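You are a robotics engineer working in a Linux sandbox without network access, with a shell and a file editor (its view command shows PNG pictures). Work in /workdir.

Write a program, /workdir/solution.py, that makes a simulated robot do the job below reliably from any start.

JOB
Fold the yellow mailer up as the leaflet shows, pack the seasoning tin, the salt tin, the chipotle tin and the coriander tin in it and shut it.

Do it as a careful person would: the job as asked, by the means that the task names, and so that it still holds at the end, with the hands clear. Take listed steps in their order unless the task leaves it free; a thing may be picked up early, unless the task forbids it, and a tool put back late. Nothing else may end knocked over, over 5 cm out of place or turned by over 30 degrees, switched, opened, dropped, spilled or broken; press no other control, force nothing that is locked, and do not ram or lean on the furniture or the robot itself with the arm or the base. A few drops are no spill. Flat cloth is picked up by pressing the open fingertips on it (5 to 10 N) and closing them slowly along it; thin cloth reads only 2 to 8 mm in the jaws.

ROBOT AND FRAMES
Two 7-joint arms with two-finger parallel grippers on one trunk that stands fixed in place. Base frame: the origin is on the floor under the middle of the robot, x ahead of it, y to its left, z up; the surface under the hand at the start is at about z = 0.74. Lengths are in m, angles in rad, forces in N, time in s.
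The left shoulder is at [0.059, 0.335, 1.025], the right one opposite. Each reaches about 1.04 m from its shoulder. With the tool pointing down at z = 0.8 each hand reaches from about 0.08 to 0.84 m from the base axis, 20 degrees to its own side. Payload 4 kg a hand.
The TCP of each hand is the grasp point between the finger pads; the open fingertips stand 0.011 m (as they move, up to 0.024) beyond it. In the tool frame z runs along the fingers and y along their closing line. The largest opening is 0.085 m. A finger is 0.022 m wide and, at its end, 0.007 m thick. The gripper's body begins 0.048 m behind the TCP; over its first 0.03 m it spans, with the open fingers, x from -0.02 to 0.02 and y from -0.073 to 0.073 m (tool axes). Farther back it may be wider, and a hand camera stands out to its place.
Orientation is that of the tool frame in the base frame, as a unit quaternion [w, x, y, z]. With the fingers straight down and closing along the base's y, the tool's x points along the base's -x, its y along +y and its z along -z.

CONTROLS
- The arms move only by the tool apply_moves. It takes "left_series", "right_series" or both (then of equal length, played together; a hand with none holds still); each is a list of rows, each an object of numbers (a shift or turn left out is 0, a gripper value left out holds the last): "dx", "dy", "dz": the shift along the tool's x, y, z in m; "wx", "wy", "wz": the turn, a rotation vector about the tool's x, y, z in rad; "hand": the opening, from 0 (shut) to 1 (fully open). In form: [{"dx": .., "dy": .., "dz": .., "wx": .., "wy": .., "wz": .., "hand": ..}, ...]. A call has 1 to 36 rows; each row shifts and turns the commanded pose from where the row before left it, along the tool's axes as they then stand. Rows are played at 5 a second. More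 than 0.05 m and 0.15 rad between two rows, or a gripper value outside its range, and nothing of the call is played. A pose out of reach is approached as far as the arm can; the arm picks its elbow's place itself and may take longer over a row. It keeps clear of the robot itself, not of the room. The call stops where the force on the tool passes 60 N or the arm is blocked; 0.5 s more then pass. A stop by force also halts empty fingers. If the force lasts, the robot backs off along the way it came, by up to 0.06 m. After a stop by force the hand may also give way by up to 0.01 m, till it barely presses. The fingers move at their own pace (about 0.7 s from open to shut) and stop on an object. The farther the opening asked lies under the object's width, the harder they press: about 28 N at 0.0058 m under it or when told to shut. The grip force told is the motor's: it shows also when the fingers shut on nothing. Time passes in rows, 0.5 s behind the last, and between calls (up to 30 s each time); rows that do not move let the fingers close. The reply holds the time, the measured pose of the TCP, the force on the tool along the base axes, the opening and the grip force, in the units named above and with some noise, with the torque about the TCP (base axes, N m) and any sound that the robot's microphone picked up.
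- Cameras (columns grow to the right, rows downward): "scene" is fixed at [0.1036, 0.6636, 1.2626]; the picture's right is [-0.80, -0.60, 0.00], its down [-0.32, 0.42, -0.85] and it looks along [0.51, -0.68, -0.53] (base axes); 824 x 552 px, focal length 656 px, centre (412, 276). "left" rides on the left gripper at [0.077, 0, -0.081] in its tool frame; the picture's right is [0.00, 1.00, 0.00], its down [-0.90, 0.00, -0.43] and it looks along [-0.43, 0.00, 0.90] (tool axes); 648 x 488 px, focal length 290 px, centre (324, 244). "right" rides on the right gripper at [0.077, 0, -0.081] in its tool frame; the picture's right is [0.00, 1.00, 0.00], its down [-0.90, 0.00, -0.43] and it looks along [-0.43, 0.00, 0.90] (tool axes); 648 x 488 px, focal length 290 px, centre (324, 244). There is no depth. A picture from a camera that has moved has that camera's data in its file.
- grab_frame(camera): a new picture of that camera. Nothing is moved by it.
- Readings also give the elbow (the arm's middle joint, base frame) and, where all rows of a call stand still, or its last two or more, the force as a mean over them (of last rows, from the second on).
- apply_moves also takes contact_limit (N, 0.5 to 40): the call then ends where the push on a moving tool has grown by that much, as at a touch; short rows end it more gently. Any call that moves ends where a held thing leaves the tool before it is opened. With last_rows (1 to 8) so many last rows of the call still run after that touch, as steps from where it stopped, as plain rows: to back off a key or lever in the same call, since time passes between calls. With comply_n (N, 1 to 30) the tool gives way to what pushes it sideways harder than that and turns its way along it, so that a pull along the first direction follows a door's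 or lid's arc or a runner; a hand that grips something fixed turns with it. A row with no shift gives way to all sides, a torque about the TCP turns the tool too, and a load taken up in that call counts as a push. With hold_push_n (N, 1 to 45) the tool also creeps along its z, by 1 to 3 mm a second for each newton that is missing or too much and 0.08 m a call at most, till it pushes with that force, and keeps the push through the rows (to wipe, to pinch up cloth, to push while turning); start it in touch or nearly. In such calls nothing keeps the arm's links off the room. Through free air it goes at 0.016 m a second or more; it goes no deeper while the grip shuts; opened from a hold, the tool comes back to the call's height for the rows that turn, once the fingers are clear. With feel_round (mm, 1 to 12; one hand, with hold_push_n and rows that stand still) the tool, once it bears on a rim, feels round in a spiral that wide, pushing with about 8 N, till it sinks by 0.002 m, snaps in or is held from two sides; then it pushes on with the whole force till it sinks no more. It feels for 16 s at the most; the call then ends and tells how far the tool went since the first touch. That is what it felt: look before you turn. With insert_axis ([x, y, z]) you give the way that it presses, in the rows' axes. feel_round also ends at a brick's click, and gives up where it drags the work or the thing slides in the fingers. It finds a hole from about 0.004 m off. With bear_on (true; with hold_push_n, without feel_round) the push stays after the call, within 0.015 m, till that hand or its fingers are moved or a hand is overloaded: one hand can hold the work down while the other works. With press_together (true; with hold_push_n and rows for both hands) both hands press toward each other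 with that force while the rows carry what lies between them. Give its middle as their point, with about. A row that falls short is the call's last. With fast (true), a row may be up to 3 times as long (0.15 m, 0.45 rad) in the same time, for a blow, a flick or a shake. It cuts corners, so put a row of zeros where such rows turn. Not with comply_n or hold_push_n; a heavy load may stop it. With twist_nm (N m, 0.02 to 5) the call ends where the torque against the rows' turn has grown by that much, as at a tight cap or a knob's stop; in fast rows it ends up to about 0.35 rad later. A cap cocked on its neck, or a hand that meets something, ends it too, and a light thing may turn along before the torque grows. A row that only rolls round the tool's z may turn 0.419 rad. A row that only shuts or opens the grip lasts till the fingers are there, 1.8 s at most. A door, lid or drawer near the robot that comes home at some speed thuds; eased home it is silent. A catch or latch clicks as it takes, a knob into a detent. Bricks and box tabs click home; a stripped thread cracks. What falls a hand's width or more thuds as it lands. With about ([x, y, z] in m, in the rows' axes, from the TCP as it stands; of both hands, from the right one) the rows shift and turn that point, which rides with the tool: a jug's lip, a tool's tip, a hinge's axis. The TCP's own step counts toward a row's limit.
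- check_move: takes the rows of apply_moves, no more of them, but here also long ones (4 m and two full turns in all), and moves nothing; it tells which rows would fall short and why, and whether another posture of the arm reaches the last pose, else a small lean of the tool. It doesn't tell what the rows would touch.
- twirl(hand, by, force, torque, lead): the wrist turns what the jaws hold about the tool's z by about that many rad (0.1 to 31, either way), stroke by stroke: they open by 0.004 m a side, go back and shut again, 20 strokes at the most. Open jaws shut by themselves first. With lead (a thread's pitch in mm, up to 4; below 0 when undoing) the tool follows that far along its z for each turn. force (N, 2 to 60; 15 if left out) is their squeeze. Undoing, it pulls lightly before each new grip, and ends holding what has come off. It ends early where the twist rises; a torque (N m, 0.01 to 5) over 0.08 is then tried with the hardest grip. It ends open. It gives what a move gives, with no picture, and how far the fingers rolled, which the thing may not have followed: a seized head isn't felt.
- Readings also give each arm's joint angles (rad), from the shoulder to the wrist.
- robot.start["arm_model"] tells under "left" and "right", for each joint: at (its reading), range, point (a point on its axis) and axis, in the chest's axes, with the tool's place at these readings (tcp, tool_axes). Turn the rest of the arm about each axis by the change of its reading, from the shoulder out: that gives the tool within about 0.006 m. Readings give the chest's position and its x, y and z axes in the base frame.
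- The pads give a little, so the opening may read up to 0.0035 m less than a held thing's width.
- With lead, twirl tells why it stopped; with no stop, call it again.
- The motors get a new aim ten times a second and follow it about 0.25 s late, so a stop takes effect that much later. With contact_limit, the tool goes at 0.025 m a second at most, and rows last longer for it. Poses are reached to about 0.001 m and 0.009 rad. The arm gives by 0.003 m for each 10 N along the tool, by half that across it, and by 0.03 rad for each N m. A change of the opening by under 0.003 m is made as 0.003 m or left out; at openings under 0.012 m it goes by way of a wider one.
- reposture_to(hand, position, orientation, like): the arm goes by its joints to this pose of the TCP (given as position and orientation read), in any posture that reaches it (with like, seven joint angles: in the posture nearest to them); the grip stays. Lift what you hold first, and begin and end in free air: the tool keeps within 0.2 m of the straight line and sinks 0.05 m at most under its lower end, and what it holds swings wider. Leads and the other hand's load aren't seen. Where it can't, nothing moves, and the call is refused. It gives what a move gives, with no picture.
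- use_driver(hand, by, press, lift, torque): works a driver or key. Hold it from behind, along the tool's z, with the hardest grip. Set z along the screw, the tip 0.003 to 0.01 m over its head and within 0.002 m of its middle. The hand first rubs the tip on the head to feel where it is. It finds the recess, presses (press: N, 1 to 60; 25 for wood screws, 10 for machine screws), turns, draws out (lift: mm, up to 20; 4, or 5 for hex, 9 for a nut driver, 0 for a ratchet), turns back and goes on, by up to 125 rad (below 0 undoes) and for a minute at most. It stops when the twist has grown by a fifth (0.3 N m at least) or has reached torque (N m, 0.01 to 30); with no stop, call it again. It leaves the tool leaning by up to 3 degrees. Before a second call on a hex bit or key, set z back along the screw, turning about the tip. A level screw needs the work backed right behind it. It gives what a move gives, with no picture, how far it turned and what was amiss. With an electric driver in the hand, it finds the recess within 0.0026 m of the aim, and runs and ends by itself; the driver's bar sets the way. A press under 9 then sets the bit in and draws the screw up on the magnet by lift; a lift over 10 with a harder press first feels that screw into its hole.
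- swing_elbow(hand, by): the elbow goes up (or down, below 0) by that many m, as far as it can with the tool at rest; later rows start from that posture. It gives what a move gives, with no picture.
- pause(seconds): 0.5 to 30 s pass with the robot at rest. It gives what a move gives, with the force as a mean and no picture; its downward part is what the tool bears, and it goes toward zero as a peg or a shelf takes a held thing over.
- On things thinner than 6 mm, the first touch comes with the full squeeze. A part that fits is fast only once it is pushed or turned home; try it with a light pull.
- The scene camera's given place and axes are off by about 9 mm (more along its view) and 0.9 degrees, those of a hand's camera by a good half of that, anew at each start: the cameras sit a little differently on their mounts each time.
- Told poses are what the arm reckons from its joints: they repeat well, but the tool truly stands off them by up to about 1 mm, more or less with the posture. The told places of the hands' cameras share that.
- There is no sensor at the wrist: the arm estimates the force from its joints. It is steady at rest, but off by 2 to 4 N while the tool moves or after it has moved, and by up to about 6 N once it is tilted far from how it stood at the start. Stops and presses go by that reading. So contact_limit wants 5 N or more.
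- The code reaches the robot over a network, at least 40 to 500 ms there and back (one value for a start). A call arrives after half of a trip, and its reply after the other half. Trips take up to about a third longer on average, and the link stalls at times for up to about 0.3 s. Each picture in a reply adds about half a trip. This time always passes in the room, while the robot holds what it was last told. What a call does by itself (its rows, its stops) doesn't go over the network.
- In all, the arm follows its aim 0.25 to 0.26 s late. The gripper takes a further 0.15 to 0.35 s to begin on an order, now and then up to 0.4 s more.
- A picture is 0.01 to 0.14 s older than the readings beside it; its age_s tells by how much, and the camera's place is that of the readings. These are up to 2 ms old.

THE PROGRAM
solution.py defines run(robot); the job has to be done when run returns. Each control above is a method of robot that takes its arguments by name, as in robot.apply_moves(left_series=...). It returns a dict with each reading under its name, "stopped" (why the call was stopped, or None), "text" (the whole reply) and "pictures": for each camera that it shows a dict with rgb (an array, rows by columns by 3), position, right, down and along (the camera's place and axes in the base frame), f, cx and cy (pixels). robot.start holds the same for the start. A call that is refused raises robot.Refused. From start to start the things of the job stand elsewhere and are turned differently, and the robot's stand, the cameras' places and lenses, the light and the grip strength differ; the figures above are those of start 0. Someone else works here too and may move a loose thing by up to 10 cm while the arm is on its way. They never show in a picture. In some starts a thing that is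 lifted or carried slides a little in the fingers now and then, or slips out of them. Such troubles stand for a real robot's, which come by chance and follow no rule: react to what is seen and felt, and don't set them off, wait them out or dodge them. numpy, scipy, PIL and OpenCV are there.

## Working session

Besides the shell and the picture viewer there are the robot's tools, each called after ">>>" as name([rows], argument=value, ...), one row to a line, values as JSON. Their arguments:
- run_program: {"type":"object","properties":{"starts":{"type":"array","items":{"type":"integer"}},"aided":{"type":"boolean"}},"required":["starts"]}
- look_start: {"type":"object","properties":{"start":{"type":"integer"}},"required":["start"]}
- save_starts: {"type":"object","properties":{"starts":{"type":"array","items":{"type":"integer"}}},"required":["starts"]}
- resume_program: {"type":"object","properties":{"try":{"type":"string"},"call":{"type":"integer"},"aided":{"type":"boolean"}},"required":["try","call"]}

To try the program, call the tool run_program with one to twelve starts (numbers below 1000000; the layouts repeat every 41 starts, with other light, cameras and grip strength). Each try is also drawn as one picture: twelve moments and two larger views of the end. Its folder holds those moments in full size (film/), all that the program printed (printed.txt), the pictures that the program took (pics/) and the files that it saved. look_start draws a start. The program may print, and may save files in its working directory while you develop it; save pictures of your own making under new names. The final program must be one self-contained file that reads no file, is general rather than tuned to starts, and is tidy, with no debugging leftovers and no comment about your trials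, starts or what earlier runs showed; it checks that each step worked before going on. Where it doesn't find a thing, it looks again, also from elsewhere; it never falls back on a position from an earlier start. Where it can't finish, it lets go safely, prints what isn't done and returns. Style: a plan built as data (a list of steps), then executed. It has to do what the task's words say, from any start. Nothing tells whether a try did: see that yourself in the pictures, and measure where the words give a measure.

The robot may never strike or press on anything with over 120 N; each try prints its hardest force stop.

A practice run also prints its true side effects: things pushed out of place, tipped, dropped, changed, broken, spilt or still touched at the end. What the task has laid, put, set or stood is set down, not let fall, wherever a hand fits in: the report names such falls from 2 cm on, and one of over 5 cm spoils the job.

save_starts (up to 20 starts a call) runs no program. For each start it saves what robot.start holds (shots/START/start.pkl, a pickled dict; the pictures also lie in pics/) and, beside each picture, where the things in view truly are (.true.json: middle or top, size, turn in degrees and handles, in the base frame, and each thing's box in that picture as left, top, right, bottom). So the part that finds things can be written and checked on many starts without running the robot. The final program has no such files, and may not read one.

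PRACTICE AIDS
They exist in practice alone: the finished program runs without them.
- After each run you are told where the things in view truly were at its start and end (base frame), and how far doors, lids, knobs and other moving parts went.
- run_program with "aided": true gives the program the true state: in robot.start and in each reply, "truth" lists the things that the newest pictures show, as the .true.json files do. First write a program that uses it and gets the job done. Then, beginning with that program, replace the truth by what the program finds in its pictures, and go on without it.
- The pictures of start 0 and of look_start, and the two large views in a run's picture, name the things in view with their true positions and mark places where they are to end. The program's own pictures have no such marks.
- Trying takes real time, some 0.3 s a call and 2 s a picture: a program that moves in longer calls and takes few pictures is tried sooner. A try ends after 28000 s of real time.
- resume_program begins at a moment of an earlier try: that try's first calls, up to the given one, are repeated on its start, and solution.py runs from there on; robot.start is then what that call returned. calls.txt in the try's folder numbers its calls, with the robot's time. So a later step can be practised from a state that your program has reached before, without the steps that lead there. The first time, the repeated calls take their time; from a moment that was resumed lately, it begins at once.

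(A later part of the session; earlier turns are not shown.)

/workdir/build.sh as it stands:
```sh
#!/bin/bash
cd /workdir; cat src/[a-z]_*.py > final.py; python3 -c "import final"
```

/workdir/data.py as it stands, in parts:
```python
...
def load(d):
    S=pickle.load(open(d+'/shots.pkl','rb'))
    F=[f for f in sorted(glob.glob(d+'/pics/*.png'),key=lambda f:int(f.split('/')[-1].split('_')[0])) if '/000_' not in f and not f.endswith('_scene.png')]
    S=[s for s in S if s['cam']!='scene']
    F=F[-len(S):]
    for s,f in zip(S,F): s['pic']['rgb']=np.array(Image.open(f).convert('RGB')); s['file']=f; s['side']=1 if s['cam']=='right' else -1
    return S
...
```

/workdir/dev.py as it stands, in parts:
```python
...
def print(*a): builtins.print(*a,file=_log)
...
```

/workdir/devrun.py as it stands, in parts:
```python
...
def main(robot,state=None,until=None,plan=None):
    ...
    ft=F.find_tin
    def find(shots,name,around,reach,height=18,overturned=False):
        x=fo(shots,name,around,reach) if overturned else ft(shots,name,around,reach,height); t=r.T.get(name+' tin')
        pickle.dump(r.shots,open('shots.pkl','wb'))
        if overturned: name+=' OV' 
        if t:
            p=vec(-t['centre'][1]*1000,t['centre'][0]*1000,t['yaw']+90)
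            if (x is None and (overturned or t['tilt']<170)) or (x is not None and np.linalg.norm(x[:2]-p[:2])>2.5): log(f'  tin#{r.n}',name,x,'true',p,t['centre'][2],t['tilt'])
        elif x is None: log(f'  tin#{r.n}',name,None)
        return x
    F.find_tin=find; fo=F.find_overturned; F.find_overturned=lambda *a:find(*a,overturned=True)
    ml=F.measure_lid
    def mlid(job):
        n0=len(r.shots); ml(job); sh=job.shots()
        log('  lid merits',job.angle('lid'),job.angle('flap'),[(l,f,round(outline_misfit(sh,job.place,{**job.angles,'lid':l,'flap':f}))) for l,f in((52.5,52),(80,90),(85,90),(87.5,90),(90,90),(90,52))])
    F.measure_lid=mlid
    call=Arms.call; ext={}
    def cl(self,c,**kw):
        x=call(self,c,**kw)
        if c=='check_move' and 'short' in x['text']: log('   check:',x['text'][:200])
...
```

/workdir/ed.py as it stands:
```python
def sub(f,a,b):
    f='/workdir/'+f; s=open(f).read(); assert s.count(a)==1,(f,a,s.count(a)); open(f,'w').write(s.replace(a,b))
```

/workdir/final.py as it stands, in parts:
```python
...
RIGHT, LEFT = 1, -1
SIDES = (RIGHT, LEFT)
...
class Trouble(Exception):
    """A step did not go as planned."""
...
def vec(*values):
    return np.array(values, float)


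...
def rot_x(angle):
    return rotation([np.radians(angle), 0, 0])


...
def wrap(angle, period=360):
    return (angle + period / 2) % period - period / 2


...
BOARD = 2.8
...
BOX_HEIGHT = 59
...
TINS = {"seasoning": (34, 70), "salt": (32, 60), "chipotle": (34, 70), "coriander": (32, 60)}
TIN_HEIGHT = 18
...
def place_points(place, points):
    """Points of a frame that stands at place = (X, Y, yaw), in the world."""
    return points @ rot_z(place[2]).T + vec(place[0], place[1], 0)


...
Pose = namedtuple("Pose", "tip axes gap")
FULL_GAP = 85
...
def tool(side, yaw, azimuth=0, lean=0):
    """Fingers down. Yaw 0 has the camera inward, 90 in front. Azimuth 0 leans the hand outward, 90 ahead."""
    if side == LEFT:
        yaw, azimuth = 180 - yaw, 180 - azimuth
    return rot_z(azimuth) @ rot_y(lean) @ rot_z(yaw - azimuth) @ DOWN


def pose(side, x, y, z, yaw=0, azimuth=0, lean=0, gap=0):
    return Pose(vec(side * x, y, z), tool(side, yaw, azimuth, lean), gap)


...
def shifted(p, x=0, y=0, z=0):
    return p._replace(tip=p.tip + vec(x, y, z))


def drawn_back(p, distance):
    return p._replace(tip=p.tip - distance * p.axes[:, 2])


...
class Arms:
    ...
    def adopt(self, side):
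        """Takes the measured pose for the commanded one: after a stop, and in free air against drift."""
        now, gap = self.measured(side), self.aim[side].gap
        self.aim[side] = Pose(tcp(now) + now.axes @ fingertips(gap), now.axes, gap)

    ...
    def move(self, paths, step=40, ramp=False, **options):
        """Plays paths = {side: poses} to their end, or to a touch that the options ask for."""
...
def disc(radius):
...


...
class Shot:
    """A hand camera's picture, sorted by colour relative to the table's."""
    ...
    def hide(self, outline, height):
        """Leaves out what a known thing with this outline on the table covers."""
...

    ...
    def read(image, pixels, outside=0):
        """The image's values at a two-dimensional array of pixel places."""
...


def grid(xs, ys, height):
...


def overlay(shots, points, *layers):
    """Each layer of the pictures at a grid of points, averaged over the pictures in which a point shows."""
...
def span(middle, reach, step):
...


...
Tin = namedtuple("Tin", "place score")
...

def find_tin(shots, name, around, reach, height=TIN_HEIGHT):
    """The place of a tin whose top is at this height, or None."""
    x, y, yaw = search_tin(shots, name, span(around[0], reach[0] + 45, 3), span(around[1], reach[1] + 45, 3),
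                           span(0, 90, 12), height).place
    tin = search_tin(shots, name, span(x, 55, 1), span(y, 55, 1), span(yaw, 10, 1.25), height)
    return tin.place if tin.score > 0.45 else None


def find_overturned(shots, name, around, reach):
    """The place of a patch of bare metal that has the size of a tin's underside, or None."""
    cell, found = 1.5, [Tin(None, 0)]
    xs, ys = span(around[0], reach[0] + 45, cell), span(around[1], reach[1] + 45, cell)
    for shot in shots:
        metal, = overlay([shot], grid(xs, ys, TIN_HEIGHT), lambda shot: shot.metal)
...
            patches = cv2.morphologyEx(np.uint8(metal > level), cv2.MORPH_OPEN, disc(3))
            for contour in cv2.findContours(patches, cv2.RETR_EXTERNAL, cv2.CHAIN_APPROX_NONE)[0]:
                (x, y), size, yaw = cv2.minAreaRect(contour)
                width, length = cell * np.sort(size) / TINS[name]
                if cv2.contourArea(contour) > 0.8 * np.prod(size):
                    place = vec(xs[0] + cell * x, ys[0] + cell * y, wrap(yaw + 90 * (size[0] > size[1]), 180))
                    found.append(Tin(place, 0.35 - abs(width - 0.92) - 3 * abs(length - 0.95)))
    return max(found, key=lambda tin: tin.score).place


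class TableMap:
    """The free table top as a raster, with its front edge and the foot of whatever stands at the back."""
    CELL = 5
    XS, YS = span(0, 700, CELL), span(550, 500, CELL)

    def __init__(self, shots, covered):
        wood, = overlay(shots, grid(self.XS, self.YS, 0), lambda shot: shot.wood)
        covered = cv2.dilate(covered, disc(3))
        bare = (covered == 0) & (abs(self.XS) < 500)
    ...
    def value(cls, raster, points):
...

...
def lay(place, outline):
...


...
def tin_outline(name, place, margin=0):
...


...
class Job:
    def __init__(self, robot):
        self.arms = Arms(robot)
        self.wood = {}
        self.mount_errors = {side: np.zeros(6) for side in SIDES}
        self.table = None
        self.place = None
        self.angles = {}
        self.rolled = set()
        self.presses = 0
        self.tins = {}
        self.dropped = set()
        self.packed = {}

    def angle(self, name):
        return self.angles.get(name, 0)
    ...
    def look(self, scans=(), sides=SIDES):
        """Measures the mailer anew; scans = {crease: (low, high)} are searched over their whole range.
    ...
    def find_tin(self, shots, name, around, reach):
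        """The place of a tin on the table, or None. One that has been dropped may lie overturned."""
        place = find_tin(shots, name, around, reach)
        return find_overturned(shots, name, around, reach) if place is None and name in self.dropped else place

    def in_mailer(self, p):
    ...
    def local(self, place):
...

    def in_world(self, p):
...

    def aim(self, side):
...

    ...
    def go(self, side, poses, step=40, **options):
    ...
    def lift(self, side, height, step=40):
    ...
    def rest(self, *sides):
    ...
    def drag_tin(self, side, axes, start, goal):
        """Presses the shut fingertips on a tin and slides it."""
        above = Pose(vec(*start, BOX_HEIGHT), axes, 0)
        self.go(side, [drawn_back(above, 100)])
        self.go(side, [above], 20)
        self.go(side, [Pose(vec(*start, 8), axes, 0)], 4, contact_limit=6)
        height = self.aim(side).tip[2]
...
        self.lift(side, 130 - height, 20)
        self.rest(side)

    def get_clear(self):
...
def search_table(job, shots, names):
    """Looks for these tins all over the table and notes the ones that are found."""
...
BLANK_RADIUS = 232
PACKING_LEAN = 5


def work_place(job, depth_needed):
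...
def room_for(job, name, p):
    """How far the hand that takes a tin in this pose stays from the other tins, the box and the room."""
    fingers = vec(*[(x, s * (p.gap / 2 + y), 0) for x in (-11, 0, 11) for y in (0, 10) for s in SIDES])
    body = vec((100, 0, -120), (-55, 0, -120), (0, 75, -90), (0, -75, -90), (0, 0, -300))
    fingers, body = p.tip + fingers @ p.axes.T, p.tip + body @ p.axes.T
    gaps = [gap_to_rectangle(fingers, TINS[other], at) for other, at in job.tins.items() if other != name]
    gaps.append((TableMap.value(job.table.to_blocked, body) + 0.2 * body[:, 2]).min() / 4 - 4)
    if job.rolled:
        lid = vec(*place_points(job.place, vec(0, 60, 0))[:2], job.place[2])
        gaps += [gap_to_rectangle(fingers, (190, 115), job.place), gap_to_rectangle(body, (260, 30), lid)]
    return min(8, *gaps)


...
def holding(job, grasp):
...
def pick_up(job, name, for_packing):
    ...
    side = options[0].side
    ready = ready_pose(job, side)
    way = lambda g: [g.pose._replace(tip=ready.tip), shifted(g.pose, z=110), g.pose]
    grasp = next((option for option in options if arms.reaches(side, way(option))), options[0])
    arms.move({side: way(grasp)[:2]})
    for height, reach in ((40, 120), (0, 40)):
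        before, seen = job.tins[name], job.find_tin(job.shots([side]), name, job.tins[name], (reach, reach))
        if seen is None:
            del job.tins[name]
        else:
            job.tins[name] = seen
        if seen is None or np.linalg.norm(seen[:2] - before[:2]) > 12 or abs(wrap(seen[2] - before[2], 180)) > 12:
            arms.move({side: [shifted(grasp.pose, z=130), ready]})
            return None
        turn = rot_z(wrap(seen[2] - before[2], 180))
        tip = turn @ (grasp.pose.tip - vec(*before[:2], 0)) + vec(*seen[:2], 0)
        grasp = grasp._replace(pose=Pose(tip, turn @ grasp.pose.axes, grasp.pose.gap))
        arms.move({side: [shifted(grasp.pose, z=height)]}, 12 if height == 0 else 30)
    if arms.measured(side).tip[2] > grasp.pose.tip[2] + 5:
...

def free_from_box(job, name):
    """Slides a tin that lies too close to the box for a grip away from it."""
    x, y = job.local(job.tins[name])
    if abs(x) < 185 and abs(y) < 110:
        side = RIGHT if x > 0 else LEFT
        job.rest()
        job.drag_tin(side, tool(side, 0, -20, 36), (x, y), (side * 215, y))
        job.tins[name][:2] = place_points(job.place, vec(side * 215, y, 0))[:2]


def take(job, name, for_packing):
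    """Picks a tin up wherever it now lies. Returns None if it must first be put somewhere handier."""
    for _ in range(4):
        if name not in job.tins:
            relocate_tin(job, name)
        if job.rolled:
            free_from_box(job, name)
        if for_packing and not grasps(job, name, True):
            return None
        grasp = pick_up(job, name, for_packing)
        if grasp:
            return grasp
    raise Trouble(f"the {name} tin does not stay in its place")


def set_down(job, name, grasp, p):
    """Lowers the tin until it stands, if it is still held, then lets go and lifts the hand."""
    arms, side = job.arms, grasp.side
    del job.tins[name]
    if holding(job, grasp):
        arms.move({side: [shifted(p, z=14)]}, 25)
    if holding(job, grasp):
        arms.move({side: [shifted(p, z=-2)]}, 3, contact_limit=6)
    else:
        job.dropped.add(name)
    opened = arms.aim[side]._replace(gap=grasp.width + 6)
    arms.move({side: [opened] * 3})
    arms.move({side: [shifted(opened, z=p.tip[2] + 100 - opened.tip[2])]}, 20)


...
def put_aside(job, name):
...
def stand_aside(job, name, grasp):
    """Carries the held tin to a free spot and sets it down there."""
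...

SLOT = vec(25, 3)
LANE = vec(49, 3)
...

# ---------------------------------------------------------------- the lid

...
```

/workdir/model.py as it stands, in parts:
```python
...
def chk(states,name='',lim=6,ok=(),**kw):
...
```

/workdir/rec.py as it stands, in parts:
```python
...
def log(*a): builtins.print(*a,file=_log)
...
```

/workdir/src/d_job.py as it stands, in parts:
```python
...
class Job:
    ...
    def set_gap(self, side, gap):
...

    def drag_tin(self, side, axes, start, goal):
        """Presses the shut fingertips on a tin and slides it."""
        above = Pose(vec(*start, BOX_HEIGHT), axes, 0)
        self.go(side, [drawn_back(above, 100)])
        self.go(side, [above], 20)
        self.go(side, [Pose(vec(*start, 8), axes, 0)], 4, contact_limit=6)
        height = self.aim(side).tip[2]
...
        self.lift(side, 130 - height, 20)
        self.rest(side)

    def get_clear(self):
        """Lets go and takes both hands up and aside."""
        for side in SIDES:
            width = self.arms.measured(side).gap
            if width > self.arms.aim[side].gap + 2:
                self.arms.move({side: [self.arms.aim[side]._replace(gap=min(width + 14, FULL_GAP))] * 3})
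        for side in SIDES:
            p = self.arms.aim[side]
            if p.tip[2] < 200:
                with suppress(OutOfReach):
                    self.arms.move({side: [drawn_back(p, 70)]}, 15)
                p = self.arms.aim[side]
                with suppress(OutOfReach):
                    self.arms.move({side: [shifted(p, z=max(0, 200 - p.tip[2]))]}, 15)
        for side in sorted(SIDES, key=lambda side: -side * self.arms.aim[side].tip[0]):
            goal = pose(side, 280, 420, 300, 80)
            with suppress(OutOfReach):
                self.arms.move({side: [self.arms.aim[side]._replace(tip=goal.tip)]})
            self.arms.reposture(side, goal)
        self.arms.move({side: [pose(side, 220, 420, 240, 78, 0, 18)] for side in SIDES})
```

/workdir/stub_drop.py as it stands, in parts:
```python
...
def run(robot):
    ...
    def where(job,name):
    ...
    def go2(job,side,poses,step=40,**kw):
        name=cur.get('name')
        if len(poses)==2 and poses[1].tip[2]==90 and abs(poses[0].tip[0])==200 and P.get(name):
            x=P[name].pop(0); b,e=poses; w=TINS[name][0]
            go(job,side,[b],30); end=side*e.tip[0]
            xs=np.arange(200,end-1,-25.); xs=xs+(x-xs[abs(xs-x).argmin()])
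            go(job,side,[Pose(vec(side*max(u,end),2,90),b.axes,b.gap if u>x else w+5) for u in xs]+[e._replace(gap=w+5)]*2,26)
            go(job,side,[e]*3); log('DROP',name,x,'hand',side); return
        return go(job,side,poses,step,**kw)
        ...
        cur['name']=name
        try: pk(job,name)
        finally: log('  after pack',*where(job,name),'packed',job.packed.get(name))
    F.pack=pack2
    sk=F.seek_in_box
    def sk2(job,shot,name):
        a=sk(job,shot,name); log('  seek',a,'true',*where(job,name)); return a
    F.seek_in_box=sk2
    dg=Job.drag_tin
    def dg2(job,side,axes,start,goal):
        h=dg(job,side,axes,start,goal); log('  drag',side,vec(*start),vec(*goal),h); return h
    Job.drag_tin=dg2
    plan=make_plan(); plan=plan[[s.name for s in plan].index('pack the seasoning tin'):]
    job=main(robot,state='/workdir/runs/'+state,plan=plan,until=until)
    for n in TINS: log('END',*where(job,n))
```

```bash
cd /workdir && python3 - <<'E'
from ed import sub
sub('src/c_eyes.py','def find_tin(shots, name, around, reach, height=TIN_HEIGHT):\n    """The place of a tin whose top is at this height, or None."""','def find_tin(shots, name, around, reach, height=TIN_HEIGHT, least=0.45):\n    """The place of an upright tin whose top is at this height, or None."""')
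sub('src/c_eyes.py','tin.score > 0.45','tin.score > least')
s=open('src/c_eyes.py').read()
a=s.index('def find_overturned'); b=s.index('class TableMap')
s=s[:a]+'''def metal_patches(shots, size, height, around, reach):
    """The places of patches of bare metal that have about this size at this height, the likeliest first."""
    cell, found = 1.5, []
    xs, ys = span(around[0], reach[0] + 45, cell), span(around[1], reach[1] + 45, cell)
    for shot in shots:
        metal, = overlay([shot], grid(xs, ys, height), lambda shot: shot.metal)
        for level in (0.1, 0.16, 0.22, 0.28):
            patches = cv2.morphologyEx(np.uint8(metal > level), cv2.MORPH_OPEN, disc(2))
            for contour in cv2.findContours(patches, cv2.RETR_EXTERNAL, cv2.CHAIN_APPROX_NONE)[0]:
                (x, y), sides, yaw = cv2.minAreaRect(contour)
                score = 0.35 - abs(cell * np.sort(sides) / size - 1) @ (1, 2.5)
                if score > 0 and cv2.contourArea(contour) > 0.75 * np.prod(sides):
                    yaw = wrap(yaw + 90 * (sides[0] > sides[1]), 180)
                    found.append(Tin(vec(xs[0] + cell * x, ys[0] + cell * y, yaw), score))
    return [tin.place for tin in sorted(found, key=lambda tin: -tin.score)]


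'''+s[b:]
open('src/c_eyes.py','w').write(s)
sub('src/d_job.py','''        return find_overturned(shots, name, around, reach) if place is None and name in self.dropped else place
''','''        if place is None and name in self.dropped:
            return self.on_table(metal_patches(shots, vec(*TINS[name]) - 3, TIN_HEIGHT, around, reach))
        return place

    def on_table(self, places):
        """The first of these places that is on the free table and not in the box, or None."""
        for place in places:
            if TableMap.value(self.table.to_rim, place) > 10 and not (abs(self.local(place)) < (90, 53)).all():
                return place
        return None
''')
sub('src/d_job.py','''        self.packed = {}
''','''        self.packed = {}
        self.stacks = {side: 0 for side in SIDES}
''')
sub('src/d_job.py','''        height = self.aim(side).tip[2]
        self.go(side, [Pose(vec(*point, height - 2.5), axes, 0) for point in (start, goal, goal)], 6)
        self.lift(side, 130 - height, 20)
        self.rest(side)
''','''        touching = self.aim(side)
        if touching.tip[2] > TIN_HEIGHT - 3:
            self.go(side, [touching] * 3 + [shifted(touching, *np.subtract(goal, start))] * 2, 5, hold_push_n=12)
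            self.arms.adopt(side)
        self.lift(side, 130 - touching.tip[2], 20)
        self.rest(side)
''')
s=open('src/e_prepare.py').read()
a=s.index('def free_from_box'); b=s.index('def take(')
s=s[:a]+'''def drag_outward(job, place):
    """Slides the tin at this place away from the box. Returns where it should then be."""
    x, y = job.local(place)
    side = RIGHT if x > 0 else LEFT
    goal = side * max(CLEAR_OF_BOX, abs(x) + 30)
    job.rest()
    job.drag_tin(side, tool(side, 0, -20, 36), (x, y), (goal, y))
    return vec(*place_points(job.place, vec(goal, y, 0))[:2], place[2])


'''+s[b:]
open('src/e_prepare.py','w').write(s)
sub('src/e_prepare.py','''        if job.rolled:
            free_from_box(job, name)
''','''        if job.rolled and (abs(job.local(job.tins[name])) < (CLEAR_OF_BOX - 30, 110)).all():
            job.tins[name] = drag_outward(job, job.tins[name])
''')
sub('src/e_prepare.py','PACKING_LEAN = 5\n','PACKING_LEAN = 5\nCLEAR_OF_BOX = 245\n')
s=open('src/f_fold.py').read()
a=s.index('SLOT = vec'); b=s.index('# ---------------------------------------------------------------- the lid')
s=s[:a]+'''SLOT_X, SLOT_Y = 25, 3
BESIDE_STACK = 49
OVER_WALL = BOX_HEIGHT + 17


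def seen_in_box(job, shot, name, height):
    place = find_tin([shot], name, job.place, (50, 20), height, least=0.55)
    return None if place is None else job.local(place)


def seek_in_box(job, shot, name):
    """Where a dropped tin lies in the box, whichever way up, or None."""
    at = seen_in_box(job, shot, name, BOARD + 1.5 * TIN_HEIGHT)
    if at is not None:
        return at if abs(at[0]) < 80 else None
    for other, at in job.packed.items():
        shot.hide(lay(job.place, tin_outline(other, (*at, 0), 3)), BOARD + 2 * TIN_HEIGHT)
    points = grid(span(0, 78, 1), span(0, 45, 1), BOARD + TIN_HEIGHT)
    goods, = overlay([shot], place_points(job.place, points), lambda shot: shot.goods)
    goods = cv2.morphologyEx(np.uint8(goods > 0.5), cv2.MORPH_OPEN, disc(5))
    return points[goods > 0].mean(axis=0)[:2] if goods.sum() > 300 else None


def view_from_above(job, side):
    """A picture of the inside of the box and of the table along one of its sides."""
    job.look(sides=[-side])
    p = Pose(vec(side * 60, 0, 135), rot_x(PACKING_LEAN) @ tool(side, 85), 0)
    job.go(side, [job.aim(side)._replace(tip=vec(*job.aim(side).tip[:2], 135)), p])
    shots = job.shots([side])
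    job.rest(side)
    return shots[0]


def slide_into_place(job, name, side, at):
    """Slides a tin that has fallen into the box out of the way of the lid's wings and flap."""
    column = RIGHT if at[0] > 0 else LEFT
    beside = job.stacks[column] and abs(at[0]) > BESIDE_STACK + 3
    goal = column * (BESIDE_STACK if beside else SLOT_X)
    for _ in range(3):
        if -10 < column * (at[0] - goal) < 4 and at[1] > SLOT_Y - 8:
            break
        job.drag_tin(-column, tool(-column, 85, -35, 22), at, (goal, max(at[1], SLOT_Y)))
        at = seek_in_box(job, view_from_above(job, side), name)
        if at is None:
            raise Trouble(f"the {name} tin is no longer seen in the box")
    job.packed[name] = at
    job.stacks[column] += not beside


def retrieve(job, name, side):
    """Looks for a tin that has missed its slot: in the box, beside it, or standing on its edge there."""
    job.dropped.add(name)
    shot = view_from_above(job, side)
    at = seek_in_box(job, shot, name)
    if at is not None:
        return slide_into_place(job, name, side, at)
    search_table(job, [shot], [name])
    width, length = TINS[name]
    on_edge = job.on_table(metal_patches([shot], (9, length - 3), width, job.place, (200, 50)))
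    if name not in job.tins and on_edge is not None:
        job.tins[name] = drag_outward(job, on_edge)


def pack(job, name):
    grasp = take(job, name, True)
    if grasp is None:
        put_aside(job, name)
        grasp = take(job, name, True)
        if grasp is None:
            raise Trouble(f"the {name} tin can't be taken by its sides")
    side, column = grasp.side, min(LEFT, RIGHT, key=job.stacks.get)
    goal, floor = vec(column * SLOT_X, SLOT_Y), BOARD + job.stacks[column] * TIN_HEIGHT
    slot = Pose(vec(goal[0], goal[1] - PACKING_LEAN / 6, floor + grasp.pose.tip[2]),
                rot_x(PACKING_LEAN) @ tool(side, 90), grasp.pose.gap)
    beside = Pose(vec(side * CLEAR_OF_BOX, 0, 35), rot_x(PACKING_LEAN) @ tool(side, 80), slot.gap)
    by_wall = slot._replace(tip=vec(side * 135, 0, OVER_WALL))
    try:
        job.go(side, [beside], 30)
        job.look(sides=[-side])
        if holding(job, grasp):
            job.go(side, [by_wall, slot._replace(tip=vec(*slot.tip[:2], OVER_WALL))], 25)
        set_down(job, name, grasp, job.in_world(slot))
    except Trouble:
        if name in job.tins and holding(job, grasp):
            if abs(job.aim(side).tip[0]) < 135:
                job.lift(side, OVER_WALL - job.aim(side).tip[2], 20)
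                job.go(side, [by_wall, beside], 25)
            stand_aside(job, name, grasp)
        raise
    at = seen_in_box(job, job.shots([side])[0], name, floor + TIN_HEIGHT)
    if at is None or np.linalg.norm(at - goal) > 10:
        return retrieve(job, name, side)
    job.packed[name] = at
    job.stacks[column] += 1
    job.go(side, [job.aim(side)._replace(tip=vec(side * 160, -10, 140))])
    job.rest(side)


'''+s[b:]
open('src/f_fold.py','w').write(s)
sub('src/e_prepare.py','''    del job.tins[name]
    if holding(job, grasp):
        arms.move({side: [shifted(p, z=14)]}, 25)''','''    if holding(job, grasp):
        arms.move({side: [shifted(p, z=14)]}, 25)''')
sub('src/e_prepare.py','''        job.dropped.add(name)
    opened''','''        job.dropped.add(name)
    del job.tins[name]
    opened''')
sub('devrun.py','''height=18,overturned=False):
        x=fo(shots,name,around,reach) if overturned else ft(shots,name,around,reach,height); t=r.T.get(name+' tin')''','''height=18,least=.45,overturned=False):
        x=ft(shots,name,around,reach,height,least); t=r.T.get(name+' tin')''')
sub('devrun.py','''; fo=F.find_overturned; F.find_overturned=lambda *a:find(*a,overturned=True)
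''','''; ot=Job.on_table
    def ot2(job,places):
        x=ot(job,places); log(f'  metal#{r.n}',x,len(places)); return x
    Job.on_table=ot2
''')
sub('stub_drop.py',"poses[1].tip[2]==90 and abs(poses[0].tip[0])==200","poses[1].tip[2]==OVER_WALL and abs(poses[0].tip[0])==135")
sub('stub_drop.py','''            go(job,side,[b],30); end=side*e.tip[0]
            xs=np.arange(200,end-1,-25.)''','''            end=side*e.tip[0]
            xs=np.arange(225,end-1,-25.)''')
sub('stub_drop.py','max(u,end),2,90)','max(u,end),2,np.interp(u,(135,245),(OVER_WALL,35)))')
sub('stub_drop.py',"h=dg(job,side,axes,start,goal); log('  drag',side,vec(*start),vec(*goal),h); return h","dg(job,side,axes,start,goal); log('  drag',side,vec(*start),vec(*goal))")
E
./build.sh; cp stub_drop.py solution.py; cat > /tmp/t.py <<'E'
import sys; sys.path.insert(0,'/workdir')
import pickle,data,glob,time
from final import *
np.set_printoptions(precision=1,suppress=True)
for d,st,ns,size,h in (('072_start22','068_start22/state_330',range(340,375),(31,67),18),('069_start18','068_start18/state_369',[381],(29,57),18),('074_start46','068_start46/state_366',range(570,592),(9,67),34)):
    J=pickle.load(open(f'runs/{st}.pkl','rb'))
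    for s in data.load('runs/'+d):
        if s['n'] not in ns: continue
        sh=Shot(s['pic'],s['side'],J['wood'][s['side']],J['mount_errors'][s['side']])
        P=metal_patches([sh],size,h,(0,470),(300,60))
        if P: print(d,s['n'],s['side'],P[0],len(P),[(k[:2],round(-t['centre'][1]*1000),round(t['centre'][0]*1000),t['yaw']+90) for k,t in s['truth'].items() if t.get('tilt',0)>70])
E
python3 /tmp/t.py; echo '[{"state":"068_start46/state_366.pkl","seasoning":[60],"salt":[150],"chipotle":[122],"coriander":[64]},{"state":"068_start22/state_330.pkl","seasoning":[95],"salt":[135],"chipotle":[84],"coriander":[108]}]' > par.json
```

```text
072_start22 346 -1 [-137.5  483.4   -9.5] 4 [('se', -136, 483, -11.0)]
072_start22 349 -1 [-136.5  483.4  -11.3] 4 [('se', -136, 483, -11.0)]
072_start22 365 -1 [-227.3  484.9  -11.3] 2 [('se', -225, 485, -11.0)]
072_start22 368 1 [-224.5  483.5  -10.1] 3 [('se', -225, 485, -11.0)]
072_start22 369 -1 [-226.1  484.9  -11.7] 4 [('se', -225, 485, -11.0)]
072_start22 373 -1 [-226.8  484.9  -11.3] 2 [('se', -225, 485, -11.0)]
069_start18 381 -1 [-132.   481.9    9.5] 3 [('sa', -130, 482, 10.0)]
074_start46 573 1 [-34.4 519.6  42.3] 2 [('ch', 128, 493, 188.0)]
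074_start46 574 -1 [-186.6  470.    39.2] 1 [('ch', 128, 493, 188.0)]
074_start46 576 1 [132.2 492.5   8.4] 2 [('ch', 128, 493, 188.0)]
074_start46 582 -1 [-187.   470.5   39.2] 1 [('ch', 128, 493, 188.0)]
074_start46 587 1 [132.7 495.6   7.8] 1 [('ch', 128, 493, 188.0)]
074_start46 590 1 [133.3 494.7   7.8] 1 [('ch', 128, 493, 188.0)]
```

```bash
cd /workdir && python3 - <<'E'
from ed import sub
sub('src/f_fold.py','''    on_edge = job.on_table(metal_patches([shot], (9, length - 3), width, job.place, (200, 50)))
''','''    beside = place_points(job.place, vec(side * 165, 0, 0))
    on_edge = job.on_table(metal_patches([shot], (9, length - 3), width, beside, (40, 40)))
''')
E
./build.sh
```

```text
(no output)
```

>>> resume_program(try="068_start46", call=366, aided=true)

```text
start 46: the program ran to its end; ended at 1457 s after 315 calls; force stops 2, the hardest at 62 N; side effects: gift seasoning was dropped, not set down; seasoning tin was let fall 7 cm into its place; picture: runs/076_start46/film.png
truly, at the start (base frame, m): yellow mailer middle [0.459, 0.107, 0.741], turned 42.0 degrees; seasoning tin middle [0.562, 0.384, 0.749], turned 27.0 degrees; yellow mailer inside top [0.457, 0.11, 0.743], turned 42.0 degrees; salt tin middle [0.654, 0.295, 0.749], turned -79.0 degrees; chipotle tin middle [0.632, -0.076, 0.749], turned -115.0 degrees; coriander tin middle [0.623, -0.232, 0.749], turned 80.0 degrees; yellow mailer left front ear middle [0.434, -0.024, 0.741], turned to -0.0 degrees (shut 90.0, open 0.0); yellow mailer right lid wing middle [0.424, 0.291, 0.741], turned to 0.0 degrees (shut 90.0, open 0.0); yellow mailer right back ear middle [0.485, 0.238, 0.741], turned to 0.0 degrees (shut 90.0, open 0.0); yellow mailer front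 wall middle [0.514, 0.048, 0.741], turned to 0.0 degrees (shut 90.0, open 0.0); yellow mailer right inner wall middle [0.593, 0.229, 0.741], turned to -0.0 degrees (shut 90.0, open 0.0); yellow mailer right wall top middle [0.57, 0.208, 0.741], turned to -0.0 degrees (shut 90.0, open 0.0); yellow mailer right outer wall middle [0.546, 0.186, 0.741], turned to -0.0 degrees (shut 90.0, open 0.0); yellow mailer left outer wall middle [0.373, 0.028, 0.741], turned to -0.0 degrees (shut 90.0, open 0.0); yellow mailer lid middle [0.352, 0.225, 0.741], turned to -0.0 degrees (shut 90.0, open 0.0); yellow mailer left wall top middle [0.349, 0.006, 0.741], turned to -0.0 degrees (shut 90.0, open 0.0)
truly, at the end (base frame, m): yellow mailer middle [0.449, 0.033, 0.741], turned -87.0 degrees; seasoning tin middle [0.462, 0.071, 0.76], turned -86.0 degrees; yellow mailer inside top [0.453, 0.033, 0.743], turned -87.0 degrees; salt tin middle [0.506, 0.195, 0.749], turned 101.0 degrees; chipotle tin middle [0.467, -0.33, 0.749], turned -115.0 degrees; coriander tin middle [0.419, -0.418, 0.749], turned 80.0 degrees; yellow mailer left lid wing middle [0.495, 0.134, 0.85], turned to 1.3 degrees (shut 90.0, open 0.0); yellow mailer tuck flap middle [0.502, 0.036, 0.925], turned to 0.0 degrees (shut 90.0, open 0.0); yellow mailer left wall top middle [0.444, 0.118, 0.799], turned to 93.4 degrees (shut 90.0, open 0.0); yellow mailer right lid wing middle [0.508, -0.062, 0.85], turned to -1.1 degrees (shut 90.0, open 0.0); yellow mailer left outer wall middle [0.444, 0.122, 0.771], turned to 89.5 degrees (shut 90.0, open 0.0); yellow mailer lid middle [0.501, 0.036, 0.849], turned to 0.4 degrees (shut 90.0, open 0.0); yellow mailer left inner wall middle [0.444, 0.114, 0.771], turned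 to 85.9 degrees (shut 90.0, open 0.0); yellow mailer right wall top middle [0.454, -0.052, 0.799], turned to 90.9 degrees (shut 90.0, open 0.0); yellow mailer right outer wall middle [0.455, -0.055, 0.771], turned to 89.5 degrees (shut 90.0, open 0.0); yellow mailer right inner wall middle [0.454, -0.048, 0.771], turned to 88.3 degrees (shut 90.0, open 0.0)
truly, parts that move: yellow mailer left front ear turns from 90 (shut) to 0 (open) degrees: -0 at the start, -0 to 89.4 on the way, 89.4 at the end; yellow mailer right lid wing turns from 90 (shut) to 0 (open) degrees: 0 at the start, -1.2 to 0 on the way, -1.1 at the end; yellow mailer right back ear turns from 90 (shut) to 0 (open) degrees: 0 at the start, 0 to 89.4 on the way, 89.4 at the end; yellow mailer front wall turns from 90 (shut) to 0 (open) degrees: 0 at the start, 0 to 89.4 on the way, 89.4 at the end; yellow mailer right inner wall turns from 90 (shut) to 0 (open) degrees: -0 at the start, -0 to 88.3 on the way, 88.3 at the end; yellow mailer right wall top turns from 90 (shut) to 0 (open) degrees: -0 at the start, -0 to 91 on the way, 90.9 at the end; yellow mailer right outer wall turns from 90 (shut) to 0 (open) degrees: -0 at the start, -0 to 89.5 on the way, 89.5 at the end; yellow mailer left outer wall turns from 90 (shut) to 0 (open) degrees: -0 at the start, -0 to 89.5 on the way, 89.5 at the end
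```

>>> resume_program(try="068_start22", call=330, aided=true)

```text
start 22: the program ran to its end; ended at 1392 s after 450 calls; force stops 1, the hardest at 60 N; side effects: gift chipotle was dropped, not set down; chipotle tin was let fall 5 cm into its place; picture: runs/077_start22/film.png
truly, at the start (base frame, m): yellow mailer middle [0.435, -0.095, 0.741], turned -101.0 degrees; seasoning tin middle [0.468, 0.294, 0.749], turned -104.0 degrees; yellow mailer inside top [0.439, -0.096, 0.743], turned -101.0 degrees; salt tin middle [0.642, 0.161, 0.749], turned -12.0 degrees; chipotle tin middle [0.672, -0.3, 0.749], turned -146.0 degrees; coriander tin middle [0.717, -0.379, 0.749], turned 99.0 degrees; yellow mailer right back ear middle [0.492, -0.216, 0.741], turned to 0.0 degrees (shut 90.0, open 0.0); yellow mailer right lid wing middle [0.573, -0.222, 0.741], turned to 0.0 degrees (shut 90.0, open 0.0); yellow mailer right inner wall middle [0.4, -0.273, 0.741], turned to -0.0 degrees (shut 90.0, open 0.0); yellow mailer right wall top middle [0.406, -0.242, 0.741], turned to -0.0 degrees (shut 90.0, open 0.0); yellow mailer left inner wall middle [0.469, 0.083, 0.741], turned to -0.0 degrees (shut 90.0, open 0.0); yellow mailer left wall top middle [0.463, 0.052, 0.741], turned to -0.0 degrees (shut 90.0, open 0.0); yellow mailer right outer wall middle [0.412, -0.211, 0.741], turned to -0.0 degrees (shut 90.0, open 0.0); yellow mailer left outer wall middle [0.457, 0.02, 0.741], turned to -0.0 degrees (shut 90.0, open 0.0); yellow mailer left front ear middle [0.378, 0.025, 0.741], turned to -0.0 degrees (shut 90.0, open 0.0); yellow mailer left back ear middle [0.533, -0.005, 0.741], turned to 0.0 degrees (shut 90.0, open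 0.0)
truly, at the end (base frame, m): yellow mailer middle [0.402, 0.001, 0.741], turned -89.0 degrees; seasoning tin middle [0.409, 0.03, 0.752], turned 91.0 degrees; yellow mailer inside top [0.406, 0.001, 0.743], turned -89.0 degrees; salt tin middle [0.405, -0.026, 0.752], turned 91.0 degrees; chipotle tin middle [0.409, -0.07, 0.76], turned -90.0 degrees; coriander tin middle [0.411, 0.028, 0.77], turned -89.0 degrees; yellow mailer right lid wing middle [0.406, -0.075, 0.827], turned to 93.8 degrees (shut 90.0, open 0.0); yellow mailer left lid wing middle [0.404, 0.076, 0.827], turned to 93.8 degrees (shut 90.0, open 0.0); yellow mailer right wall top middle [0.402, -0.085, 0.799], turned to 94.2 degrees (shut 90.0, open 0.0); yellow mailer left wall top middle [0.401, 0.086, 0.799], turned to 94.0 degrees (shut 90.0, open 0.0); yellow mailer right outer wall middle [0.402, -0.088, 0.771], turned to 89.5 degrees (shut 90.0, open 0.0); yellow mailer left outer wall middle [0.401, 0.089, 0.771], turned to 89.5 degrees (shut 90.0, open 0.0); yellow mailer right inner wall middle [0.402, -0.081, 0.771], turned to 85.1 degrees (shut 90.0, open 0.0); yellow mailer tuck flap middle [0.368, 0.0, 0.871], turned to 71.5 degrees (shut 90.0, open 0.0); yellow mailer lid middle [0.422, 0.001, 0.839], turned to 35.9 degrees (shut 90.0, open 0.0); yellow mailer front wall middle [0.35, 0.0, 0.77], turned to 89.4 degrees (shut 90.0, open 0.0)
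truly, parts that move: yellow mailer right back ear turns from 90 (shut) to 0 (open) degrees: 0 at the start, 0 to 89.4 on the way, 89.4 at the end; yellow mailer right lid wing turns from 90 (shut) to 0 (open) degrees: 0 at the start, -1.2 to 114.8 on the way, 93.8 at the end; yellow mailer right inner wall turns from 90 (shut) to 0 (open) degrees: -0 at the start, -0 to 86.3 on the way, 85.1 at the end; yellow mailer right wall top turns from 90 (shut) to 0 (open) degrees: -0 at the start, -0 to 94.8 on the way, 94.2 at the end; yellow mailer left inner wall turns from 90 (shut) to 0 (open) degrees: -0 at the start, -0 to 85.3 on the way, 85.3 at the end; yellow mailer left wall top turns from 90 (shut) to 0 (open) degrees: -0 at the start, -0 to 94.1 on the way, 94 at the end; yellow mailer right outer wall turns from 90 (shut) to 0 (open) degrees: -0 at the start, -0 to 89.5 on the way, 89.5 at the end; yellow mailer left outer wall turns from 90 (shut) to 0 (open) degrees: -0 at the start, -0 to 89.5 on the way, 89.5 at the end
```

```bash
cd /workdir && for r in 076 077; do ./L $r | grep -v "look#\|tin#.*None\|merits\|^#.* ok\|metal#.*None 0\|seek None" | cut -c1-110; done
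```

```text
== runs/076_start46
DROP seasoning 60 hand -1
 tin#388 seasoning [-62.4 463.7 3.5] true [-63 468 3] 0.752 0
 seek [-50 1] true seasoning [-50 5] z 12 yaw 0 tilt 0
 drag 1 [-50 1] [-25 3]
 tin#398 seasoning [-77.5 462.6 1 ] true [-78 466 0] 0.752 0
 seek [-56.7 6.8] true seasoning [-57 10] z 12 yaw -3 tilt 0
 drag 1 [-56.7 6.8] [-25 6.8]
 seek [-33.6 11.1] true seasoning [-33 11] z 20 yaw 0 tilt 88
 drag 1 [-33.6 11.1] [-25 11.1]
 seek [-35.7 12.6] true seasoning [-36 14] z 20 yaw 0 tilt 88
 after pack seasoning [-36 14] z 20 yaw 0 tilt 88 packed [-35.7 12.6]
DROP salt 150 hand -1
 after pack salt [-144 3] z 9 yaw -4 tilt 0 packed None
 *** #446 stopped in row 21 (left hand): the force on the tool passed its limit at 62 N (the readings are from
 after pack salt [-144 2] z 9 yaw -4 tilt 0 packed None
pack the salt tin: stopped in row 21 (left hand): the force on the tool passed its limit at 62 N (the readings
 drag -1 [-143.6 3.9] [-245 3.9]
 drag -1 [-199.7 7.2] [-245 7.2]
 drag -1 [-195.5 13.2] [-245 13.2]
 drag -1 [-190.6 17.9] [-245 17.9]
 after pack salt [-193 21] z 9 yaw 13 tilt 0 packed None
pack the salt tin: the salt tin does not stay in its place
 drag -1 [-193.7 21.9] [-245 21.9]
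 drag -1 [-183.6 27.2] [-245 27.2]
 drag -1 [-179.7 30.2] [-245 30.2]
 drag -1 [-176.7 33 ] [-245 33]
 after pack salt [-169 35] z 9 yaw 4 tilt 0 packed None
pack the salt tin: the salt tin does not stay in its place
 drag -1 [-169.7 36.7] [-245 36.7]
 drag -1 [-169.7 39 ] [-245 39]
 drag -1 [-166.7 41 ] [-245 41]
 drag -1 [-169.7 43.2] [-245 43.2]
 after pack salt [-170 46] z 9 yaw -1 tilt 0 packed None
pack the salt tin: the salt tin does not stay in its place
 drag -1 [-171.4 47.6] [-245 47.6]
 drag -1 [-168.6 51.8] [-245 51.8]
 drag -1 [-156.5 57.2] [-245 57.2]
 *** #669 stopped in row 11 (left hand): the force on the tool passed its limit at 60 N (the readings are from
 after pack salt [-153 58] z 9 yaw 5 tilt 0 packed None
pack the salt tin: stopped in row 11 (left hand): the force on the tool passed its limit at 60 N (the readings
#681 t=1456 719s pack the salt tin FAILED Fr=3 Fl=47 
END seasoning [-37 14] z 20 yaw 0 tilt 88
END salt [-158 65] z 9 yaw 7 tilt 0
END chipotle [364 -6] z 9 yaw -29 tilt 0
END coriander [449 -60] z 9 yaw -14 tilt 0
== runs/077_start22
DROP seasoning 95 hand -1
 after pack seasoning [-115 -2] z 9 yaw 4 tilt 0 packed None
 drag -1 [-115.8 0.3] [-245 0.3]
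 drag -1 [-130 -1.6] [-245 -1.6]
 drag -1 [-127 -5.4] [-245 -5.4]
 after pack seasoning [-240 1] z 9 yaw 20 tilt 0 packed None
 tin#426 seasoning [-36.7 472.2 -1 ] true [-38 470 179] 0.752 0
 after pack seasoning [-25 3] z 12 yaw -1 tilt 0 packed [-24 4.8]
DROP salt 135 hand -1
 after pack salt [-145 11] z 9 yaw -37 tilt 0 packed None
 drag -1 [-146 11.2] [-245 11.2]
 after pack salt [26 -1] z 12 yaw -1 tilt 0 packed [26 1.2]
DROP chipotle 84 hand 1
 seek [72.5 3.7] true chipotle [68 4] z 20 yaw 0 tilt 88
 drag -1 [72.5 3.7] [49 3.7]
 seek [70.9 2.2] true chipotle [68 4] z 20 yaw 1 tilt 88
 drag -1 [70.9 2.2] [49 3]
 seek [71.9 1.8] true chipotle [69 5] z 20 yaw 0 tilt 88
 drag -1 [71.9 1.8] [49 3]
 seek [71.5 3.2] true chipotle [69 6] z 20 yaw 0 tilt 88
 after pack chipotle [69 6] z 20 yaw 0 tilt 88 packed [71.5 3.2]
DROP coriander 108 hand 1
 after pack coriander [157 -4] z 9 yaw -33 tilt 0 packed None
 *** #561 stopped in row 10 (right hand): the force on the tool passed its limit at 60 N (the readings are fro
 after pack coriander [158 -5] z 9 yaw -33 tilt 0 packed None
pack the coriander tin: stopped in row 10 (right hand): the force on the tool passed its limit at 60 N (the re
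 drag 1 [157.8 -4.8] [245 -4.8]
 after pack coriander [-26 2] z 30 yaw 0 tilt 0 packed [-25 1.8]
#780 t=1392 1007s shut the lid FAILED Fr=13 Fl=4 
END seasoning [-29 8] z 12 yaw 0 tilt 0
END salt [26 3] z 12 yaw 0 tilt 0
END chipotle [71 7] z 20 yaw -1 tilt 88
END coriander [-27 10] z 30 yaw 0 tilt 0
```

```bash
cd /workdir && python3 - <<'E'
from ed import sub
s=open('src/d_job.py').read()
a=s.index('    def drag_tin'); b=s.index('    def get_clear')
open('src/d_job.py','w').write(s[:a]+s[b:])
s=open('src/e_prepare.py').read()
a=s.index('def drag_outward'); b=s.index('def take(')
s=s[:a]+'''def pull_clear(job, name, place, on_edge=False):
    """Pinches a tin from the side and slides it away from the box. One that stands on edge is laid flat."""
    x, y = job.local(place)
    side = RIGHT if x > 0 else LEFT
    pinch = pose(side, abs(x), y, 10, 0, 0, 45, FULL_GAP)
    out = pose(side, max(CLEAR_OF_BOX, abs(x)), y, 11, 0, 0, 45, 26)
    job.rest()
    job.go(side, [drawn_back(pinch, 150)])
    job.go(side, [drawn_back(pinch, 40), pinch], 10)
    job.go(side, [pinch._replace(gap=out.gap)] * 3, 5, ramp=True)
    job.go(side, [out], 12)
    if on_edge:
        out = pose(side, abs(out.tip[0]), y, 16, 0, 180, 15, out.gap)
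        job.go(side, [shifted(job.aim(side), z=8), out], 8)
    job.set_gap(side, FULL_GAP)
    job.lift(side, 130, 20)
    job.rest(side)
    job.tins[name] = vec(*job.in_world(out).tip[:2], job.place[2])


'''+s[b:]
open('src/e_prepare.py','w').write(s)
sub('src/e_prepare.py','job.tins[name] = drag_outward(job, job.tins[name])','pull_clear(job, name, job.tins[name])')
sub('src/f_fold.py','job.tins[name] = drag_outward(job, on_edge)','pull_clear(job, name, on_edge, on_edge=True)')
sub('src/f_fold.py','''    on_edge = job.on_table(metal_patches([shot], (9, length - 3), width, beside, (40, 40)))
    if name not in job.tins and on_edge is not None:
        pull_clear(job, name, on_edge, on_edge=True)''','''    place = job.on_table(metal_patches([shot], (9, length - 3), width, beside, (40, 40)))
    if name not in job.tins and place is not None:
        pull_clear(job, name, place, on_edge=True)''')
sub('src/f_fold.py','''def slide_into_place(job, name, side, at):''','''def nudge(job, side, start, shift):
    """Lowers the shut fingers into the box and moves them along: beside a tin they push it, on it they drag it."""
    above = pose(side, side * start[0], start[1], BOX_HEIGHT + 5, 85, -25, 34)
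    job.go(side, [shifted(above, z=70)])
    job.go(side, [above], 20)
    job.go(side, [shifted(above, z=-BOX_HEIGHT)], 4, contact_limit=6)
    p = shifted(job.aim(side), z=-2.5 if job.aim(side).tip[2] > TIN_HEIGHT else 3)
    job.go(side, [p, shifted(p, *shift), shifted(p, *shift)], 5)
    job.lift(side, 135 - p.tip[2], 20)
    job.rest(side)


def slide_into_place(job, name, side, at):''')
sub('src/f_fold.py','''        if -10 < column * (at[0] - goal) < 4 and at[1] > SLOT_Y - 8:
            break
        job.drag_tin(-column, tool(-column, 85, -35, 22), at, (goal, max(at[1], SLOT_Y)))
''','''        too_far = column * (at[0] - goal)
        if -10 < too_far < 5 and at[1] > SLOT_Y - 8:
            break
        start = (column * min(abs(at[0]) + 26, 71), at[1]) if too_far >= 5 else at
        nudge(job, -column, start, (goal - at[0] - 2 * column, max(SLOT_Y - at[1], 0)))
''')
sub('stub_drop.py','''    dg=Job.drag_tin
''','''    dg=F.nudge
''')
sub('stub_drop.py',"def dg2(job,side,axes,start,goal):\n        dg(job,side,axes,start,goal); log('  drag',side,vec(*start),vec(*goal))","def dg2(job,side,start,goal):\n        dg(job,side,start,goal); log('  nudge',side,vec(*start),vec(*goal))")
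sub('stub_drop.py',"    Job.drag_tin=dg2\n","    F.nudge=dg2\n    pc=F.pull_clear\n    def pc2(job,name,place,on_edge=False):\n        pc(job,name,place,on_edge); job.shots(); log('  pulled',job.local(place),on_edge,*where(job,name))\n    F.pull_clear=pc2\n")
E
./build.sh; cp stub_drop.py solution.py; cat > /tmp/t.py <<'E'
import sys; sys.path.insert(0,'/workdir')
from model import *
A={'front':90,'back':88}
for n in 'RL': A.update({'outer'+n:90,'top'+n:83,'inner'+n:97,'fear'+n:90,'bear'+n:90})
def back(p,d): return (p[0]-d*p[1][:,2],p[1],p[2])
for x,y in ((102,0),(110,25),(110,-25),(130,40),(180,0)):
    p=pose(1,x,y,10,0,0,45,85)
    chk([(A,{1:back(p,d)}) for d in (150,100,50,25,0)],f'out {x},{y}')
chk([(A,{1:pose(1,245,y,z,0,180,15,g)}) for y in (0,30) for z,g in ((16,26),(16,85),(146,85))],'tip')
for x,y,z in ((-71,5,10),(-71,18,10),(-71,-12,10),(-50,3,10),(-71,3,25),(-10,17,25),(-10,-15,25),(-25,20,43)):
    chk([(A,{1:pose(1,x,y,zz,85,-25,34)}) for zz in (z,40,64,134)],f'in {x},{y}')
E
python3 /tmp/t.py;  echo '[{"state":"068_start46/state_366.pkl","seasoning":[60],"salt":[150],"chipotle":[122],"coriander":[64]},{"state":"068_start22/state_330.pkl","seasoning":[95],"salt":[135],"chipotle":[84],"coriander":[108]}]' > par.json
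```

```text
out 102,0 R.tip/outerR=5@4
out 110,25 
out 110,-25 
out 130,40 
out 180,0 
tip R.cam/wingR=2@4
in -71,5 R.tip/fearL=5@0 R.tip/innerL=2@0 R.fing/fearL=5@0 R.fing/innerL=1@0 R.link/topL=6@0 R.link/innerL=4@0 R.tip/topL=5@2
in -71,18 R.tip/bearL=5@0 R.tip/innerL=2@0 R.fing/bearL=5@0 R.fing/innerL=1@0 R.link/topL=6@0 R.link/innerL=4@0 R.tip/topL=5@2
in -71,-12 R.tip/fearL=5@0 R.tip/innerL=2@0 R.fing/fearL=5@0 R.fing/innerL=1@0 R.link/front=0@0 R.link/topL=6@0 R.link/innerL=4@0 R.palm/front=0@0 R.tip/topL=5@2
in -50,3 
in -71,3 R.tip/fearL=5@0 R.tip/innerL=2@0 R.fing/fearL=5@0 R.fing/innerL=1@0 R.tip/topL=5@2
in -10,17 R.link/outerR=5@0 R.link/topR=1@0 R.link/innerR=1@0 R.palm/outerR=5@0 R.palm/topR=0@0 R.palm/innerR=1@0
in -10,-15 R.link/front=0@0 R.link/outerR=5@0 R.link/topR=1@0 R.link/innerR=1@0 R.palm/front=2@0 R.palm/outerR=5@0 R.palm/topR=1@0 R.palm/innerR=2@0
in -25,20 
```

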